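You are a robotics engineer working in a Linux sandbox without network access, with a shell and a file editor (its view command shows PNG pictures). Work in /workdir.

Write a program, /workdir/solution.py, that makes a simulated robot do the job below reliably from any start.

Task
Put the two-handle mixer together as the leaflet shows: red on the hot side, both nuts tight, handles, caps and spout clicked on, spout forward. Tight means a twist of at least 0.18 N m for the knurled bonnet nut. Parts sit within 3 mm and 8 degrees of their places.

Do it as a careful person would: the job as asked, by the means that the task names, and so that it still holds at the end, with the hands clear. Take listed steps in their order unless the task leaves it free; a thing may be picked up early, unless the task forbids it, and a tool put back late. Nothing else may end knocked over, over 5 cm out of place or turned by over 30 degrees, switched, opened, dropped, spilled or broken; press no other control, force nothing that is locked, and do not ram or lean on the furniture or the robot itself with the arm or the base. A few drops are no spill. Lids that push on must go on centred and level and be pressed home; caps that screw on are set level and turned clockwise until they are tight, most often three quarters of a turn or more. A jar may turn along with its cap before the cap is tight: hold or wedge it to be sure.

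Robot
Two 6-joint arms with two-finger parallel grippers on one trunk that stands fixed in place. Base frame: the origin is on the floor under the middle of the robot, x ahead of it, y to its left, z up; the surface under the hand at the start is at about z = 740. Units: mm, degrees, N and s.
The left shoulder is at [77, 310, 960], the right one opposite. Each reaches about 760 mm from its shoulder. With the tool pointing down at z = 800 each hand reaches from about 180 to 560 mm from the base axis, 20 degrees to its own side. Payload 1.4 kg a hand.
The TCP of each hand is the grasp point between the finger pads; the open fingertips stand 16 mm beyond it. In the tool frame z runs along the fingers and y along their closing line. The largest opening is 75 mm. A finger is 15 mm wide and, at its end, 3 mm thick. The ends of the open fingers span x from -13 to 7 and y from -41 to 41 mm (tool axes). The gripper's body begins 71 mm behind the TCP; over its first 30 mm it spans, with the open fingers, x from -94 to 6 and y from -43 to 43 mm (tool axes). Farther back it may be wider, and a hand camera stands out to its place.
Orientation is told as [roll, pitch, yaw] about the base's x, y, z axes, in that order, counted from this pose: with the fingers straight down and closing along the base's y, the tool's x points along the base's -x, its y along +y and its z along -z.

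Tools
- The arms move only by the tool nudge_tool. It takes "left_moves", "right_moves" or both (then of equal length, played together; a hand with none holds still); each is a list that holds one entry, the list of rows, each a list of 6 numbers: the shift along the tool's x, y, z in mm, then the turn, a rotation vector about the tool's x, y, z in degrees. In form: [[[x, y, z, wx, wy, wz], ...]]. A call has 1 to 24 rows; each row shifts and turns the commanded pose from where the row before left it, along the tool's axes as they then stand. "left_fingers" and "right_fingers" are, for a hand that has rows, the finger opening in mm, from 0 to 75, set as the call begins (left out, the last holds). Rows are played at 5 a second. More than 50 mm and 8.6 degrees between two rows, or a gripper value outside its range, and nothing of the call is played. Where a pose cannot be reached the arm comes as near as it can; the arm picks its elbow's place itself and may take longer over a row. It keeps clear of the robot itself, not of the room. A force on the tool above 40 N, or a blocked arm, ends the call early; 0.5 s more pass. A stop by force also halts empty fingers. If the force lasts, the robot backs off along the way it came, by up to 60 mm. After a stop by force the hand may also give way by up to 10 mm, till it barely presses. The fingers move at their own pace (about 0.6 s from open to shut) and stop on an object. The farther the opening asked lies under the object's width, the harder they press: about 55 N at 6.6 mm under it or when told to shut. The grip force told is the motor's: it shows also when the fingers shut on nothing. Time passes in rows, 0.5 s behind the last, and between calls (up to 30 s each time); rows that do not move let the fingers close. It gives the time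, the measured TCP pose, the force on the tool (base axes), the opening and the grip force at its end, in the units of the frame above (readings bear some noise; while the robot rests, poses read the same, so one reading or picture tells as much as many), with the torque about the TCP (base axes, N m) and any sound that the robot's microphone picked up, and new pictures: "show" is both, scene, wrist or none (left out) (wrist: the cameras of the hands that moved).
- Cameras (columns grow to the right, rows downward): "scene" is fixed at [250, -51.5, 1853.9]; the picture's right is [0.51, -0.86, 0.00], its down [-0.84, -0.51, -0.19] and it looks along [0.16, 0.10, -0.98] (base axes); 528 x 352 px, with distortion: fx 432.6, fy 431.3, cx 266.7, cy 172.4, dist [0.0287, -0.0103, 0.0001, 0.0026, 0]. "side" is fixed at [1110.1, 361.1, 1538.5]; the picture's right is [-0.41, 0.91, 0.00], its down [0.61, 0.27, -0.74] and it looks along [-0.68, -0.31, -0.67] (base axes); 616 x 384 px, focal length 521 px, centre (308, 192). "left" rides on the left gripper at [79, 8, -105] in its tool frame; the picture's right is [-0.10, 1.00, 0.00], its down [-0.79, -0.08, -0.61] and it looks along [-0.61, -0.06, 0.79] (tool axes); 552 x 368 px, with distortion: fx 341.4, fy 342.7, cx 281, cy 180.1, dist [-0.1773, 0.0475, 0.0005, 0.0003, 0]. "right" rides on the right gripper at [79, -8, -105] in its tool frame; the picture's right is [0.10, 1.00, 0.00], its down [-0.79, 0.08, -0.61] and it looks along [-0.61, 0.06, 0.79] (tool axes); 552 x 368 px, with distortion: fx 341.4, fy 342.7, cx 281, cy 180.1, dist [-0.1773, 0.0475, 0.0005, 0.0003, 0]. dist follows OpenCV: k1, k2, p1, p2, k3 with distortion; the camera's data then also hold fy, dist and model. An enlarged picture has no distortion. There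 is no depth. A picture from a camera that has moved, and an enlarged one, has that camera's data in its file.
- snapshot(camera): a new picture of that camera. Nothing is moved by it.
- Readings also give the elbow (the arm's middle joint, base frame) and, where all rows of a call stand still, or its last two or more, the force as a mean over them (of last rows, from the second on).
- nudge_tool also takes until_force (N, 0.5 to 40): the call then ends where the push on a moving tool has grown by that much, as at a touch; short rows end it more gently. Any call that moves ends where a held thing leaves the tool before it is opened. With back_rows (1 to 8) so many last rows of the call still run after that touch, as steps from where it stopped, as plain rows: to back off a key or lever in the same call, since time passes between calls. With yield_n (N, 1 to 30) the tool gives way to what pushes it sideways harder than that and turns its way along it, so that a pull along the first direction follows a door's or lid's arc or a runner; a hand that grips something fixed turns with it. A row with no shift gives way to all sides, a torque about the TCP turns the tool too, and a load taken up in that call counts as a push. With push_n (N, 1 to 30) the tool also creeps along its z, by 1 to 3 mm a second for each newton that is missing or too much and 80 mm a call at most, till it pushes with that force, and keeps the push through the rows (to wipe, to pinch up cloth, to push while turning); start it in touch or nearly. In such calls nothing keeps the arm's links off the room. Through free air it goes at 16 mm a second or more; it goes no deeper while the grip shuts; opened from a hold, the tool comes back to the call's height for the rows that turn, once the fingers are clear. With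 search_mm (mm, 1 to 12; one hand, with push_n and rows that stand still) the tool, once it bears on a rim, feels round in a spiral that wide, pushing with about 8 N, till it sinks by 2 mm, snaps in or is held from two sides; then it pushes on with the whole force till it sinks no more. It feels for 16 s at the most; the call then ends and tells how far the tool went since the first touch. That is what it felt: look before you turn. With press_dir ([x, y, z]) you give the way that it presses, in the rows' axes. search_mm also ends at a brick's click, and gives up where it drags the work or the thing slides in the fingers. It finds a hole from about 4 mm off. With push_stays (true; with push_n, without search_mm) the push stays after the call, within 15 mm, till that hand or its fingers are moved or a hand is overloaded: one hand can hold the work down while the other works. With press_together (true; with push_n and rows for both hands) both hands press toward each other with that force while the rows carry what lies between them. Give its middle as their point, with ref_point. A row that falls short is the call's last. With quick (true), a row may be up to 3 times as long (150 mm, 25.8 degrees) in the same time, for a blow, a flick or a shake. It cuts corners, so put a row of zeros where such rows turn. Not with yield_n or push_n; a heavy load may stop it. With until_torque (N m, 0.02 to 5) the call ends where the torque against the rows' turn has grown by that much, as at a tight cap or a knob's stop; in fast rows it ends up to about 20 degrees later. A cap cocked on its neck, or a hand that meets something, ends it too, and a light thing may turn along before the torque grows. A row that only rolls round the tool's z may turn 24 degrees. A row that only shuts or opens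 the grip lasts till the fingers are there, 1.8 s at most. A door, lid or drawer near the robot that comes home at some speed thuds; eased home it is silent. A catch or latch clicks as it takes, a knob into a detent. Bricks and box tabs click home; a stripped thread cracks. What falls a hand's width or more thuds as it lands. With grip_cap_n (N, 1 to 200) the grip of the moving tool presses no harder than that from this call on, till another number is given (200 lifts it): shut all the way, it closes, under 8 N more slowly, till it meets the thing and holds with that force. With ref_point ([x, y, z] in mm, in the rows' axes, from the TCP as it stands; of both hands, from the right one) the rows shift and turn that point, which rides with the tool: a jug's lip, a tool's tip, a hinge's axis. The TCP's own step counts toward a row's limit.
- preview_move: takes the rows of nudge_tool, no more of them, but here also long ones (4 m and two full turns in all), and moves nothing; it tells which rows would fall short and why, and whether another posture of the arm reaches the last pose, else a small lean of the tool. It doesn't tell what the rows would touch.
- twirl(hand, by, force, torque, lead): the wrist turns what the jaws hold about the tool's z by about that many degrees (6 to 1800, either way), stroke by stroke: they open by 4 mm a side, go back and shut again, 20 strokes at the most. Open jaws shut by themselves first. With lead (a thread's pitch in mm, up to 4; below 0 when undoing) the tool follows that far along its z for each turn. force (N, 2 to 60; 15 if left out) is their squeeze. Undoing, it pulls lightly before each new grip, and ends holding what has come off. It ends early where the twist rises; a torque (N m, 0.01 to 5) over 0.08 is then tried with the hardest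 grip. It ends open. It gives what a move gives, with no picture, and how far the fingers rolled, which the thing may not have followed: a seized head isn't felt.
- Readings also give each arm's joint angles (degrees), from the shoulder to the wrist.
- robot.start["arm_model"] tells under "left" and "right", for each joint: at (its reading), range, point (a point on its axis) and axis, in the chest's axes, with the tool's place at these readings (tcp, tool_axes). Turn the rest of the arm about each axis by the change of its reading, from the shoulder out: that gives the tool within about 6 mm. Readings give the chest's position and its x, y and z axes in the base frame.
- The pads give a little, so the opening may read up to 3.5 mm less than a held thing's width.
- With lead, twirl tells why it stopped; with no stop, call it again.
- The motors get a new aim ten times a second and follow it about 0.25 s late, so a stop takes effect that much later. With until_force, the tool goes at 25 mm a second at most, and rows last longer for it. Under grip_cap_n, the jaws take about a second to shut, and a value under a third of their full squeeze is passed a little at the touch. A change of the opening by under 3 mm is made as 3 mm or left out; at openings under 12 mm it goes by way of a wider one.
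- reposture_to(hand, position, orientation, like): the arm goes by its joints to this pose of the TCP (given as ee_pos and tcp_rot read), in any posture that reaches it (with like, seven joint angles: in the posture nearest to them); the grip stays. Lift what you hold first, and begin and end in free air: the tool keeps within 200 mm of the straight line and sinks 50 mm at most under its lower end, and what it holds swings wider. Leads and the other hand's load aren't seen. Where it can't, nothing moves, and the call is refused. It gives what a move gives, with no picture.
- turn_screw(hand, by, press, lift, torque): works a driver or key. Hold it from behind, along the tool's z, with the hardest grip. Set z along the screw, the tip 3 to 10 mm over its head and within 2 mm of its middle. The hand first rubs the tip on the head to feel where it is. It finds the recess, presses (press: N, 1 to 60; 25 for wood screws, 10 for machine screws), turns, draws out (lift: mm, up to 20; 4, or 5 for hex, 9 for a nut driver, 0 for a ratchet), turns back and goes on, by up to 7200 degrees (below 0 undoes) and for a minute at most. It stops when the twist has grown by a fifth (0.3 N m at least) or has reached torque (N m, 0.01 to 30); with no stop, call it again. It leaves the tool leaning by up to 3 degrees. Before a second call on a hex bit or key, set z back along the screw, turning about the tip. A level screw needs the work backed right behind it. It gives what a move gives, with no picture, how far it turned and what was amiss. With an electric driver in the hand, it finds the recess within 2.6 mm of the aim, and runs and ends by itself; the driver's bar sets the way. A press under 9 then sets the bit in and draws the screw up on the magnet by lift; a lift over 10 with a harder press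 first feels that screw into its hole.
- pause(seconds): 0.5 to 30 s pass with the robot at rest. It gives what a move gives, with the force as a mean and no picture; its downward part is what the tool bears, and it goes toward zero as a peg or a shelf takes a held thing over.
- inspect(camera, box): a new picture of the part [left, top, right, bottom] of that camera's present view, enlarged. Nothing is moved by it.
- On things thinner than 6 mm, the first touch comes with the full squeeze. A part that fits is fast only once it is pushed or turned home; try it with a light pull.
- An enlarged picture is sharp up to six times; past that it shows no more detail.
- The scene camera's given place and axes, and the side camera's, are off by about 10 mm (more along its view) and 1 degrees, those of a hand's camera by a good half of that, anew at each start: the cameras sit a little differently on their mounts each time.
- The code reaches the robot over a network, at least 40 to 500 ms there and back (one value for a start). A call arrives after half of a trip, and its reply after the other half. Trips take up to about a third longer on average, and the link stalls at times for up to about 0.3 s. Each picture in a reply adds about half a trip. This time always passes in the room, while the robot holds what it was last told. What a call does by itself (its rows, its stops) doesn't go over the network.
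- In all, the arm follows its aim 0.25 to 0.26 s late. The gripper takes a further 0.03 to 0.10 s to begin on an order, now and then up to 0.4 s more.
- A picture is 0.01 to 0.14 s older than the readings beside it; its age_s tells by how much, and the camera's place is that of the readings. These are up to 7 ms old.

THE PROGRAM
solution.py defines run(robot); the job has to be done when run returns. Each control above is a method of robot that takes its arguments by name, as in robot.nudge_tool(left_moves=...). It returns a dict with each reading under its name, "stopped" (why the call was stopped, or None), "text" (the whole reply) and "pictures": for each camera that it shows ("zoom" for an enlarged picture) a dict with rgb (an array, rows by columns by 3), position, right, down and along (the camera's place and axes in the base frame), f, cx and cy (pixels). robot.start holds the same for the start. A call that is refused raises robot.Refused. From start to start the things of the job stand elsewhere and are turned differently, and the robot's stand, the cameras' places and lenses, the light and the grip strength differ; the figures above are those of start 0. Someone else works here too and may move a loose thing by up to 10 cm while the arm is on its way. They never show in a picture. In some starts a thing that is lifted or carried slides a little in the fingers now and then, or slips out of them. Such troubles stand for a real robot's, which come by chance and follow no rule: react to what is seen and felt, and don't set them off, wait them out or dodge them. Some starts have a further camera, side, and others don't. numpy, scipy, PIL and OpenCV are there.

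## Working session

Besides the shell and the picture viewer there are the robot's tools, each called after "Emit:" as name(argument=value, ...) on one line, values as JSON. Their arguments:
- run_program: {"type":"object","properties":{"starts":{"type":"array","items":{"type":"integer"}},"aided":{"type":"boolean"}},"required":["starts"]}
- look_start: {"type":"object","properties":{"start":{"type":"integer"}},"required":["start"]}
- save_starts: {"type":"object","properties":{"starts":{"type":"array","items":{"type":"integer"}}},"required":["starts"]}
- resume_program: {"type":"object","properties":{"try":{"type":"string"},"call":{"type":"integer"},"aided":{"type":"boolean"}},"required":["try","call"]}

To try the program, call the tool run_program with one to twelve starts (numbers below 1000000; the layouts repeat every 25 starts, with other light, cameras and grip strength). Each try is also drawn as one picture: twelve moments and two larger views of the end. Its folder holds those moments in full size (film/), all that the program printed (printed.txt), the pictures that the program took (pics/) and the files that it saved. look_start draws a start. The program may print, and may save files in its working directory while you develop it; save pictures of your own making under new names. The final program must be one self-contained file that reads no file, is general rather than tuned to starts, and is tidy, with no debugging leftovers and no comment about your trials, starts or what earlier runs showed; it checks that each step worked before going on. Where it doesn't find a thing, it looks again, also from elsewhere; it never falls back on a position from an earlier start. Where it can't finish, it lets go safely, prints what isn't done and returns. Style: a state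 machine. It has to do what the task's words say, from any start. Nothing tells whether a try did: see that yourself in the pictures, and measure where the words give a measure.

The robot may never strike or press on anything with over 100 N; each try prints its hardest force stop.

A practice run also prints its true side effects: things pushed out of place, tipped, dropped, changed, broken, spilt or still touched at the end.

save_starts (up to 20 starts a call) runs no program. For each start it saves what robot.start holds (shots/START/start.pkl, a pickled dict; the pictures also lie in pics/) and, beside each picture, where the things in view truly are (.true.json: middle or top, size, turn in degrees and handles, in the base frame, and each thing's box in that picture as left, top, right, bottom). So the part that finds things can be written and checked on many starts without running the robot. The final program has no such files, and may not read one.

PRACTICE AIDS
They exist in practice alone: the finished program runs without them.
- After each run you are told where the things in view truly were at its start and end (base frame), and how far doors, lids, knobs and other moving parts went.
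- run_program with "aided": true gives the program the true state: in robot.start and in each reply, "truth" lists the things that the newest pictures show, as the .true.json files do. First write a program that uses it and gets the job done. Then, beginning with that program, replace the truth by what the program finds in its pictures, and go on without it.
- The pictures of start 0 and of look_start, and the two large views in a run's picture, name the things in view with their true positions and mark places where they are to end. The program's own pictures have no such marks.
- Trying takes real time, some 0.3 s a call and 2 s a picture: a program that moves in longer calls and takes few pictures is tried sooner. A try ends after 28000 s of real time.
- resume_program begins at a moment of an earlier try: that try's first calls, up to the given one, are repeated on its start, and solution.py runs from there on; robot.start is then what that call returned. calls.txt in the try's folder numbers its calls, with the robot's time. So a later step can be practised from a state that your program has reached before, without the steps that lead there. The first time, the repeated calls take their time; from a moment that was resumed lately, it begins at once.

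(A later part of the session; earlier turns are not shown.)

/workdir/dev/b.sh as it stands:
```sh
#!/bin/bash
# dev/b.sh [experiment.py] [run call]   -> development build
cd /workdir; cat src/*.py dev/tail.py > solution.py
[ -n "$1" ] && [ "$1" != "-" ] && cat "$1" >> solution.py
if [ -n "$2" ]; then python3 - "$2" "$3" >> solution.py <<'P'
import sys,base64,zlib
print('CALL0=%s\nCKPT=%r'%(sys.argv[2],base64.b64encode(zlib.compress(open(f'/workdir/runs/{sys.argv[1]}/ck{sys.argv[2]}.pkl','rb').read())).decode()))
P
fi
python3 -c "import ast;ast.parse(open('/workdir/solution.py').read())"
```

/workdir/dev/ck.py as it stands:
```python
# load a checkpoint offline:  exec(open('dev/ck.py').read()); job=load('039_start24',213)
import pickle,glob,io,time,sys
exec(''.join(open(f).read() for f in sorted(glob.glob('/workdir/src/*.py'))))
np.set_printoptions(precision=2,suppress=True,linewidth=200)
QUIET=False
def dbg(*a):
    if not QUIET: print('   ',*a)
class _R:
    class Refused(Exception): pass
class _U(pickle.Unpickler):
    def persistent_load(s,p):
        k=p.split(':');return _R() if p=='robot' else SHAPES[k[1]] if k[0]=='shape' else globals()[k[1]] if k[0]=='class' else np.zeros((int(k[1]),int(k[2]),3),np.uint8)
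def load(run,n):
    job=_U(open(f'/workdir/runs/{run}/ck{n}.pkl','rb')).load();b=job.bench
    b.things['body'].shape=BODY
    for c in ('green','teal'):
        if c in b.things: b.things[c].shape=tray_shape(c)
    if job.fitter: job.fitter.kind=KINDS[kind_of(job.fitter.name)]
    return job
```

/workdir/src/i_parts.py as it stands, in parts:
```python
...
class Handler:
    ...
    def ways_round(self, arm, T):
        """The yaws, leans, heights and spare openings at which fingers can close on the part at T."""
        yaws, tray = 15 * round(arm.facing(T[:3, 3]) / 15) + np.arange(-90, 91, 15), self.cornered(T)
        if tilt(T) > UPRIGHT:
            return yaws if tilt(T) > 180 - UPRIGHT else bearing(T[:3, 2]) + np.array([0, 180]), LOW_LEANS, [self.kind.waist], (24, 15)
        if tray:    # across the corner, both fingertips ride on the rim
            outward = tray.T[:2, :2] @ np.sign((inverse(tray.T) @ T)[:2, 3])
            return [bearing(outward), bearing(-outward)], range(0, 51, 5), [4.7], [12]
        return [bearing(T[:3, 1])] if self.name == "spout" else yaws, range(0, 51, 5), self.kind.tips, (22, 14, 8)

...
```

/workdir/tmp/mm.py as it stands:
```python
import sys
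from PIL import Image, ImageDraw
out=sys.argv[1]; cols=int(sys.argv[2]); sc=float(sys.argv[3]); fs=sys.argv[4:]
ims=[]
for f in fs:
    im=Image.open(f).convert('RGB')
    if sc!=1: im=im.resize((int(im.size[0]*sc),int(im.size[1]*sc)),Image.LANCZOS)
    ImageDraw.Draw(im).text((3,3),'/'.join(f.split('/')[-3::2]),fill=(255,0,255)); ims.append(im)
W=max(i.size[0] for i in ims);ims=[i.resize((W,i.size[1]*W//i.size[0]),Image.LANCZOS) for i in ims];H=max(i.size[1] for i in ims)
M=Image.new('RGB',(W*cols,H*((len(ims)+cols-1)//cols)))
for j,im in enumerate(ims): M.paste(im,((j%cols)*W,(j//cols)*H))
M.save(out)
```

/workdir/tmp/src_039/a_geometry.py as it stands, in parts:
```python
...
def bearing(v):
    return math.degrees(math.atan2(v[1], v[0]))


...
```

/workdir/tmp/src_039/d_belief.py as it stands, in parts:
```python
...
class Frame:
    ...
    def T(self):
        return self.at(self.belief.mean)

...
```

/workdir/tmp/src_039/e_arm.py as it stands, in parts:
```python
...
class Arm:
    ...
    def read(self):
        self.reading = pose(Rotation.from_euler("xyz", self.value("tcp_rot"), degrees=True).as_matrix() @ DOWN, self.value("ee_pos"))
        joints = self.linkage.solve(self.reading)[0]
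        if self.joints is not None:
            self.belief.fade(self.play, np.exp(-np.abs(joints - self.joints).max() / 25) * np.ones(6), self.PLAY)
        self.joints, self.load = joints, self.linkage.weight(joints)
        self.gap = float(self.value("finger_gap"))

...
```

Emit:
run_program(starts=[24,74,99,5], aided=true)

```text
start 24: the program ran to its end; ended at 390 s after 310 calls; force stops 0; side effects: none; picture: runs/041_start24/film.png
truly, at the start (base frame, mm): faucet body middle [518.0, 21.0, 783.0], turned -94.0 degrees; rubber seat middle [416.0, 182.0, 749.0], turned 2.0 degrees; hot cartridge middle [600.0, 280.0, 775.0], turned -90.0 degrees; cover bell middle [525.0, 340.0, 768.0], turned -90.0 degrees; rubber seat middle [445.0, -330.0, 749.0], turned -90.0 degrees; cold cartridge middle [600.0, -265.0, 775.0], turned -90.0 degrees; cover bell middle [525.0, -210.0, 768.0], turned -90.0 degrees; drain lift rod middle [600.0, 210.0, 794.0], turned -90.0 degrees; knurled bonnet nut middle [425.0, 288.0, 752.0], turned -30.0 degrees; red banded handle middle [506.0, 227.0, 759.0], turned 172.0 degrees; hot index cap middle [304.0, 295.0, 748.0], turned 63.0 degrees; knurled bonnet nut middle [403.0, -139.0, 748.0], turned 28.0 degrees; blue banded handle middle [525.0, -290.0, 759.0], turned -90.0 degrees; cold index cap middle [381.0, -280.0, 748.0], turned 41.0 degrees; faucet spout middle [564.0, -335.0, 801.0], turned -90.0 degrees; faucet tray middle [525.0, 280.0, 754.0], turned -90.0 degrees
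truly, at the end (base frame, mm): faucet body middle [305.0, 1.0, 783.0], turned -105.0 degrees; rubber seat middle [324.0, 73.0, 797.0], turned 172.0 degrees; hot cartridge middle [599.0, 279.0, 775.0], turned -90.0 degrees; cover bell middle [524.0, 339.0, 768.0], turned -90.0 degrees; rubber seat middle [285.0, -73.0, 797.0], turned -46.0 degrees; cold cartridge middle [605.0, -265.0, 775.0], turned -89.0 degrees; cover bell middle [530.0, -211.0, 768.0], turned -89.0 degrees; drain lift rod middle [599.0, 209.0, 794.0], turned -90.0 degrees; knurled bonnet nut middle [424.0, 287.0, 752.0], turned -30.0 degrees; red banded handle middle [505.0, 226.0, 759.0], turned 172.0 degrees; hot index cap middle [304.0, 295.0, 748.0], turned 63.0 degrees; knurled bonnet nut middle [393.0, -149.0, 748.0], turned 45.0 degrees; blue banded handle middle [531.0, -291.0, 759.0], turned -89.0 degrees; cold index cap middle [381.0, -280.0, 748.0], turned 41.0 degrees; faucet spout middle [570.0, -336.0, 801.0], turned -89.0 degrees; faucet tray middle [524.0, 279.0, 754.0], turned -90.0 degrees
Trouble: the left hand was stopped on its way.
The mixer is put together.
calls 310 real 762 s cpu 57

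start 74: the program ran to its end; ended at 269 s after 232 calls; force stops 0; side effects: none; picture: runs/041_start74/film.png
truly, at the start (base frame, mm): faucet body middle [518.0, 21.0, 783.0], turned -94.0 degrees; rubber seat middle [416.0, 182.0, 749.0], turned 2.0 degrees; hot cartridge middle [600.0, 280.0, 775.0], turned -90.0 degrees; cover bell middle [525.0, 340.0, 768.0], turned -90.0 degrees; rubber seat middle [445.0, -330.0, 749.0], turned -90.0 degrees; cold cartridge middle [600.0, -265.0, 775.0], turned -90.0 degrees; cover bell middle [525.0, -210.0, 768.0], turned -90.0 degrees; drain lift rod middle [600.0, 210.0, 794.0], turned -90.0 degrees; knurled bonnet nut middle [425.0, 288.0, 752.0], turned -30.0 degrees; red banded handle middle [506.0, 227.0, 759.0], turned 172.0 degrees; hot index cap middle [304.0, 295.0, 748.0], turned 63.0 degrees; knurled bonnet nut middle [403.0, -139.0, 748.0], turned 28.0 degrees; blue banded handle middle [525.0, -290.0, 759.0], turned -90.0 degrees; cold index cap middle [381.0, -280.0, 748.0], turned 41.0 degrees; faucet spout middle [564.0, -335.0, 801.0], turned -90.0 degrees; faucet fittings tray middle [525.0, -270.0, 754.0], turned -90.0 degrees
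truly, at the end (base frame, mm): faucet body middle [306.0, 0.0, 783.0], turned -104.0 degrees; rubber seat middle [324.0, 74.0, 797.0], turned -85.0 degrees; hot cartridge middle [600.0, 279.0, 775.0], turned -90.0 degrees; cover bell middle [525.0, 340.0, 768.0], turned -90.0 degrees; rubber seat middle [286.0, -73.0, 797.0], turned -41.0 degrees; cold cartridge middle [604.0, -265.0, 775.0], turned -89.0 degrees; cover bell middle [529.0, -211.0, 768.0], turned -89.0 degrees; drain lift rod middle [599.0, 209.0, 794.0], turned -90.0 degrees; knurled bonnet nut middle [425.0, 288.0, 752.0], turned -30.0 degrees; red banded handle middle [505.0, 227.0, 759.0], turned 172.0 degrees; hot index cap middle [304.0, 295.0, 748.0], turned 63.0 degrees; knurled bonnet nut middle [392.0, -150.0, 748.0], turned 49.0 degrees; blue banded handle middle [530.0, -291.0, 759.0], turned -89.0 degrees; cold index cap middle [381.0, -280.0, 748.0], turned 41.0 degrees; faucet spout middle [569.0, -335.0, 801.0], turned -90.0 degrees; faucet tray middle [525.0, 280.0, 754.0], turned -90.0 degrees
The mixer is put together.
calls 232 real 545 s cpu 32

start 99: the program ran to its end; ended at 319 s after 227 calls; force stops 0; side effects: none; picture: runs/041_start99/film.png
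truly, at the start (base frame, mm): faucet body middle [518.0, 21.0, 783.0], turned -94.0 degrees; rubber seat middle [416.0, 182.0, 749.0], turned 2.0 degrees; hot cartridge middle [600.0, 280.0, 775.0], turned -90.0 degrees; cover bell middle [525.0, 340.0, 768.0], turned -90.0 degrees; rubber seat middle [445.0, -330.0, 749.0], turned -90.0 degrees; cold cartridge middle [600.0, -265.0, 775.0], turned -90.0 degrees; cover bell middle [525.0, -210.0, 768.0], turned -90.0 degrees; drain lift rod middle [600.0, 210.0, 794.0], turned -90.0 degrees; knurled bonnet nut middle [425.0, 288.0, 752.0], turned -30.0 degrees; red banded handle middle [506.0, 227.0, 759.0], turned 173.0 degrees; hot index cap middle [304.0, 295.0, 748.0], turned 64.0 degrees; knurled bonnet nut middle [403.0, -139.0, 748.0], turned 28.0 degrees; blue banded handle middle [525.0, -290.0, 759.0], turned -90.0 degrees; cold index cap middle [381.0, -280.0, 748.0], turned 41.0 degrees; faucet spout middle [564.0, -335.0, 801.0], turned -90.0 degrees; faucet fittings tray middle [525.0, -270.0, 754.0], turned -90.0 degrees
truly, at the end (base frame, mm): faucet body middle [304.0, 1.0, 783.0], turned -104.0 degrees; rubber seat middle [322.0, 74.0, 797.0], turned -105.0 degrees; hot cartridge middle [600.0, 280.0, 775.0], turned -90.0 degrees; cover bell middle [525.0, 340.0, 768.0], turned -90.0 degrees; rubber seat middle [286.0, -73.0, 797.0], turned -43.0 degrees; cold cartridge middle [606.0, -265.0, 775.0], turned -89.0 degrees; cover bell middle [530.0, -210.0, 768.0], turned -89.0 degrees; drain lift rod middle [601.0, 210.0, 794.0], turned -90.0 degrees; knurled bonnet nut middle [425.0, 288.0, 752.0], turned -30.0 degrees; red banded handle middle [506.0, 227.0, 759.0], turned 173.0 degrees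; hot index cap middle [304.0, 295.0, 748.0], turned 64.0 degrees; knurled bonnet nut middle [393.0, -149.0, 748.0], turned 51.0 degrees; blue banded handle middle [531.0, -290.0, 759.0], turned -89.0 degrees; cold index cap middle [381.0, -280.0, 748.0], turned 41.0 degrees; faucet spout middle [570.0, -335.0, 801.0], turned -89.0 degrees; faucet tray middle [525.0, 280.0, 754.0], turned -90.0 degrees
The mixer is put together.
calls 227 real 590 s cpu 33

start 5: the program ran to its end; ended at 304 s after 232 calls; force stops 0; side effects: none; picture: runs/041_start5/film.png
truly, at the start (base frame, mm): faucet body middle [521.0, -7.0, 783.0], turned -95.0 degrees; rubber seat middle [442.0, 161.0, 745.0], turned 7.0 degrees; hot cartridge middle [600.0, 280.0, 775.0], turned -90.0 degrees; cover bell middle [525.0, 340.0, 768.0], turned -90.0 degrees; rubber seat middle [445.0, -330.0, 749.0], turned -90.0 degrees; cold cartridge middle [600.0, -265.0, 775.0], turned -90.0 degrees; cover bell middle [525.0, -210.0, 768.0], turned -90.0 degrees; drain lift rod middle [600.0, 210.0, 794.0], turned -90.0 degrees; knurled bonnet nut middle [450.0, 280.0, 752.0], turned -90.0 degrees; red banded handle middle [508.0, 186.0, 759.0], turned 44.0 degrees; hot index cap middle [343.0, 310.0, 748.0], turned -31.0 degrees; knurled bonnet nut middle [427.0, -252.0, 752.0], turned -9.0 degrees; blue banded handle middle [525.0, -290.0, 759.0], turned -90.0 degrees; cold index cap middle [384.0, -129.0, 748.0], turned 22.0 degrees; faucet spout middle [564.0, -335.0, 801.0], turned -90.0 degrees; faucet tray middle [525.0, 280.0, 754.0], turned -90.0 degrees
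truly, at the end (base frame, mm): faucet body middle [298.0, 4.0, 783.0], turned -105.0 degrees; rubber seat middle [317.0, 78.0, 797.0], turned 53.0 degrees; hot cartridge middle [600.0, 280.0, 775.0], turned -90.0 degrees; cover bell middle [525.0, 340.0, 768.0], turned -90.0 degrees; rubber seat middle [278.0, -69.0, 797.0], turned -51.0 degrees; cold cartridge middle [604.0, -265.0, 775.0], turned -90.0 degrees; cover bell middle [529.0, -210.0, 768.0], turned -90.0 degrees; drain lift rod middle [600.0, 210.0, 794.0], turned -90.0 degrees; knurled bonnet nut middle [450.0, 280.0, 752.0], turned -90.0 degrees; red banded handle middle [508.0, 186.0, 759.0], turned 44.0 degrees; hot index cap middle [343.0, 310.0, 748.0], turned -31.0 degrees; knurled bonnet nut middle [431.0, -253.0, 752.0], turned -8.0 degrees; blue banded handle middle [529.0, -290.0, 759.0], turned -90.0 degrees; cold index cap middle [376.0, -143.0, 748.0], turned 39.0 degrees; faucet spout middle [568.0, -335.0, 801.0], turned -90.0 degrees; faucet tray middle [525.0, 280.0, 754.0], turned -90.0 degrees
The mixer is put together.
calls 232 real 573 s cpu 36
```

```bash
cd /workdir; grep -h -E "shut|Trouble|stopped|mem=" runs/041_start24/log.txt | cut -c1-170 | tail -32; for s in 74 99 5; do grep -h -E "shut|option" runs/041_start$s/log.txt | cut -c1-120; done; grep -h "^[0-9]*    body \[" runs/041_start74/log.txt | cut -c1-400
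```

```text
87 == SURVEY ['hot seat'] t=102 real=199 cpu=13 mem=264
105 == STUDY ['hot seat'] t=106 real=218 cpu=15 mem=266
108 == SURVEY ['hot seat'] t=123 real=235 cpu=17 mem=266
127 == FETCH ['hot seat'] t=128 real=254 cpu=19 mem=266
139    shut 15.3 7.9
142 == OFFER ['hot seat'] t=155 real=304 cpu=20 mem=266
   [143] nudge_tool: heard: thud | stopped in row 8 (left hand): the held thing left the tool; the commanded pose is now the measured one
Trouble: the left hand was stopped on its way.
143 == RECOVER ['hot seat'] t=157 real=310 cpu=20 mem=266
143 == SURVEY ['hot seat'] t=157 real=310 cpu=20 mem=266
162 == SEARCH ['hot seat'] t=161 real=325 cpu=22 mem=266
170 == FETCH ['hot seat'] t=192 real=365 cpu=31 mem=266
182    shut 15.0 10.6
185 == SET_DOWN ['hot seat'] t=217 real=427 cpu=32 mem=266
194 == SURVEY ['hot seat'] t=239 real=473 cpu=34 mem=266
212 == SEARCH ['hot seat'] t=242 real=487 cpu=35 mem=317
217 == FETCH ['hot seat'] t=263 real=515 cpu=43 mem=317
224    shut 15.3 6.5
227 == OFFER ['hot seat'] t=279 real=542 cpu=43 mem=317
232 == INSERT ['hot seat'] t=289 real=573 cpu=47 mem=317
247 == FASTEN ['hot seat'] t=308 real=608 cpu=48 mem=317
247 == CHECK ['hot seat'] t=308 real=608 cpu=48 mem=317
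253 == ADVANCE ['hot seat'] t=322 real=628 cpu=48 mem=317
253 == SURVEY ['cold seat'] t=322 real=628 cpu=48 mem=317
271 == FETCH ['cold seat'] t=322 real=640 cpu=50 mem=317
282    shut 15.8 5.5
285 == OFFER ['cold seat'] t=349 real=688 cpu=51 mem=317
290 == INSERT ['cold seat'] t=358 real=716 cpu=55 mem=317
304 == FASTEN ['cold seat'] t=376 real=745 cpu=56 mem=317
304 == CHECK ['cold seat'] t=376 real=745 cpu=56 mem=317
310 == ADVANCE ['cold seat'] t=389 real=762 cpu=57 mem=317
310 == SURVEY [] t=389 real=762 cpu=57 mem=317
129       option 11 left 45 5 4.7 28.2 True 16.7
140    shut 15.3 6.4
187       option 16 right 0 5 5 38.2 True 21.8
198    shut 16.2 5.8
129       option 9 left 45 10 4.7 28.2 True 9.3
140    shut 15.2 10.3
188       option 16 right 0 5 5 38.2 True 21.3
199    shut 15.5 7.8
139       option -61 left -15 5 5 38.2 True -1.1
139       option -49 left 0 5 5 38.2 True -0.8
139       option 2 left -90 5 5 38.2 True 2.3
139       option 3 left -90 0 5 38.2 True 2.8
146    shut 15.0 11.3
195       option 16 right 0 5 5 38.2 True 20.9
206    shut 15.7 6.0
18    body [515.8  24.8 -93.9] {'seat': [[443, -325], [414, 186], [521, 362], [522, -211]]} missing set() doubtful set()
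47    body [521.2  19.9 -93.8] {'seat': [[448, -330], [419, 181], [526, 357], [526, -213]]} missing set() doubtful set()
106    body [ 304.7    0.  -104.6] {'seat': [[443, -331], [416, 182], [524, 358], [523, -216]]} missing set() doubtful set()
127    body [ 304.5    0.1 -104.7] {'seat': [[442, -331], [416, 182], [524, 358], [523, -216]]} missing set() doubtful set()
185    body [ 304.5    0.1 -104.7] {'seat': [[442, -331], [524, 358]]} missing set() doubtful set()
```

```bash
cd /workdir; cat > tmp/t1.py <<'P'
exec(open('dev/ck.py').read())
import re
for run in sys.argv[1:]:
  for n in sorted(int(re.findall(r'ck(\d+)',f)[0]) for f in glob.glob(f'runs/{run}/ck*.pkl')):
    job=load(run,n);t=job.bench.things
    if 'teal' in t and 'green' in t: print(run,n,job.next,job.todo[:1],'teal-green',(t['teal'].T[:2,3]-t['green'].T[:2,3]).round(1),round(bearing(t['teal'].T[:3,0]),1))
P
python3 tmp/t1.py 041_start5; awk '$1>=195 && $1<=212' runs/041_start5/log.txt | cut -c1-150
```

```text
195   see cold seat 0.77 sz:0.77 moved [ 0.6  1.4  0.  -0.1  0.1  0. ]
195       option 16 right 0 5 5 38.2 True 20.9
196   see cold seat 0.74 r:0.74 moved [ 0.  -0.1  0.   0.  -0.   0. ]
197    settle 0 [ 0.  -0.7  3.1] [0. 0. 0. 0. 0. 0.]
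198   see cold seat 0.74 r:0.74 moved [-0. -0.  0. -0. -0.  0.]
200    settle 1 [-0.2 -0.5  0.9] [ 0.1  0.3  0.4 -0.5 -0.   0.1]
205    settle 4 [ 4.9 -0.6  2.3] [ 0.2  1.7  0.8 -1.4 -0.2  0.3]
206    shut 15.7 6.0
207    lift 5.0 [ 0.04 -0.54 -4.88] [-1.4 -0.2  3.8]
208    lift 10.0 [-0.93  0.38 -9.31] [-0.9 -1.1  0.5]
209    lift 15.0 [ -4.54   0.49 -13.76] [-1.8 -0.4 -0.3]
209 == OFFER ['cold seat'] t=263 real=490 cpu=31 mem=266
212   see body 0.54 r:0.58 l:0.50 | r:0.58 l:0.50 | l:0.50 r:0.58 moved [ 0.1  0.2  0.   0.   0.  -0. ]Traceback (most recent call last):
  File "/workdir/tmp/t1.py", line 5, in <module>
    job=load(run,n);t=job.bench.things
  File "<string>", line 15, in load
KeyError: 'body'
```

```bash
cd /workdir; R=runs/041_start5; python3 tmp/mm.py tmp/a.png 2 0.9 $R/v0195_s_cold_seat.jpg $R/v0198_r_cold_seat.jpg; for r in runs/04[01]_*; do echo $r $(awk '/== FETCH \[.cold seat/{f=1} f&&/settle/{s=$3" "$4" "$5" "$6" "$7} f&&/shut/{print s, "shut", $3;f=0}' $r/log.txt) '|' $(awk '/== FETCH \[.hot seat/{f=1} f&&/settle/{s=$3" "$4" "$5" "$6" "$7} f&&/shut/{print s;f=0}' $r/log.txt); done; python3 - <<'P'
import pickle,numpy as np
np.set_printoptions(precision=1,suppress=True,linewidth=200)
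L=pickle.load(open('/workdir/runs/041_start5/log.pkl','rb'))
for k,name,kw,r in L:
    if 196<=k<=210: print(k,name,r.get('right_ee_pos'),r.get('right_tcp_rot'),r.get('right_contact_force'),r.get('right_finger_gap'),np.array(kw.get('right_moves',[[[0]*6]])[0]).sum(0))
P
```

```text
runs/040_start26 1 [-0.5 -0.1 0.5] [ shut 15.2 | 1 [ 0.4 -0.5 1.3]
runs/040_start27 0 [-0.4 -0.1 -0.1] [ shut 15.3 | 0 [ 0.4 -0.6 0.6]
runs/040_start30 0 [ 0.3 -0.3 0.8] shut 15.2 | 1 [ 0.6 1. -0.1]
runs/040_start36 1 [-1.1 0.2 -0.1] [-0.1 shut 14.9 | 0 [ 0.4 -0.5 0.9]
runs/040_start37 0 [ 0.5 -0.2 0.7] shut 15.2 | 1 [ 0.1 0. -0.5]
runs/040_start39 0 [0.6 0.4 0. ] shut 15.4 | 2 [-0.6 -0.3 -1. ]
runs/040_start40 1 [ 0. 0.1 -0.1] shut 15.2 | 0 [1. 0.4 0.6] [0.2
runs/040_start44 1 [1. 0.4 1.2] [ shut 15.3 | 0 [-0.7 -0.8 -0.3] [
runs/040_start48 1 [-0.8 0.1 -1.3] [ shut 15.5 | 1 [-0.5 -1. -0. ]
runs/040_start49 1 [-0.7 0.4 -0.1] [ shut 15.2 | 2 [-0.1 0.4 -0.1] [-0.1
runs/041_start24 4 [ 4.1 -0.8 4. shut 15.8 | 4 [ 0.5 -0.8 3.4] 4 [ 1.3 1. -0.6] 1 [-0.7 0.1 -1. ]
runs/041_start5 4 [ 4.9 -0.6 2.3] shut 15.7 | 1 [-0.6 -0.1 -0. ]
runs/041_start74 4 [ 4.3 -0.8 3.6] shut 16.2 | 4 [ 0.6 -0.8 2.
runs/041_start99 4 [ 4. -0.2 3.7] shut 15.5 | 4 [ 0.2 -1. 2.9]
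196 nudge_tool [436.8, -329.6, 811.4] [0.7, -2.0, -0.1] [-2.2, 0.4, 0.4] 38.1 [-177.   150.2  167.1    1.    -4.9  -19.8]
197 nudge_tool [439.9, -329.8, 799.6] [0.7, -1.9, -0.1] [-1.9, 0.1, 0.0] 38.1 [-0.9 -0.5 13.   0.  -0.1 -0. ]
198 snapshot None None None None [0 0 0 0 0 0]
199 nudge_tool [443.2, -330.2, 783.2] [0.7, -2.3, -0.1] [-0.5, 0.6, 1.3] 38.1 [-0.7 -0.2 18.   0.   0.  -0. ]
200 nudge_tool [440.9, -329.5, 779.4] [0.7, -2.2, -0.1] [-0.3, 0.2, 0.1] 38.1 [ 1.5  0.7  3.2 -0.   0.2  0. ]
201 nudge_tool [442.1, -329.8, 768.8] [0.6, -2.4, -0.1] [-1.6, 0.0, 2.9] 38.1 [-0.5 -0.2 13.9 -0.   0.   0. ]
202 nudge_tool [442.1, -329.6, 768.7] [0.6, -2.3, -0.1] [-4.9, -0.3, 4.9] 38.1 [-0.   0.5  3.  -0.1  0.3  0. ]
203 nudge_tool [444.3, -329.6, 768.6] [0.7, -2.2, -0.1] [-7.0, 0.6, 5.6] 38.1 [-0.   0.3  2.9 -0.1  0.2  0. ]
204 nudge_tool [445.6, -329.6, 768.1] [0.7, -2.5, -0.1] [-2.3, 1.0, 6.7] 38.1 [ 1.5  0.3  2.7 -0.   0.1  0. ]
205 nudge_tool [446.8, -329.6, 766.6] [0.6, -3.3, -0.1] [-0.3, -1.3, 7.0] 38.1 [ 2.4  0.3  2.3 -0.   0.3  0. ]
206 nudge_tool [446.0, -329.5, 765.4] [0.6, -3.0, -0.4] [-3.2, 0.1, 5.7] 15.7 [0. 0. 0. 0. 0. 0.]
207 nudge_tool [446.0, -330.0, 765.5] [0.5, -3.1, -0.4] [-1.4, -0.2, 3.8] 15.4 [-4.2 -0.3 -5.7  0.2 -1.   0.2]
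208 nudge_tool [445.1, -329.1, 766.1] [0.5, -2.9, -0.3] [-0.9, -1.1, 0.5] 15.4 [-0.4  0.3 -5.  -0.1  0.   0. ]
209 nudge_tool [441.8, -329.0, 766.8] [0.6, -2.0, -0.4] [-1.8, -0.4, -0.3] 15.4 [-0.9 -0.1 -4.9  0.1 -0.1 -0. ]
210 nudge_tool [283.4, -75.1, 866.7] [0.6, -3.4, 45.5] [-0.2, 0.3, 0.7] 15.4 [ 61.3 300.8 -96.2  -1.6  -0.3 -45.8]
```

View /workdir/tmp/a.png

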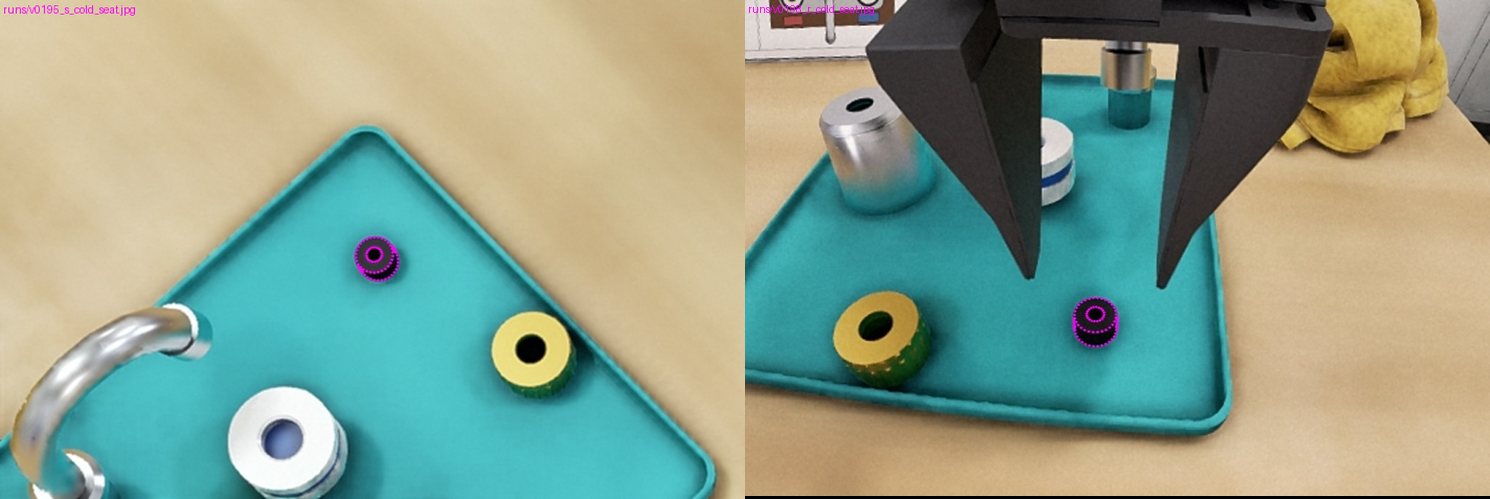

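```bash
cd /workdir; sed -i 's/range(0, 51, 5), \[4.7\], \[12\]/range(0, 51, 5), [5.7], [12]/' src/i_parts.py; grep -c "\[5.7\]" src/i_parts.py; dev/b.sh -
```

```text
1
```

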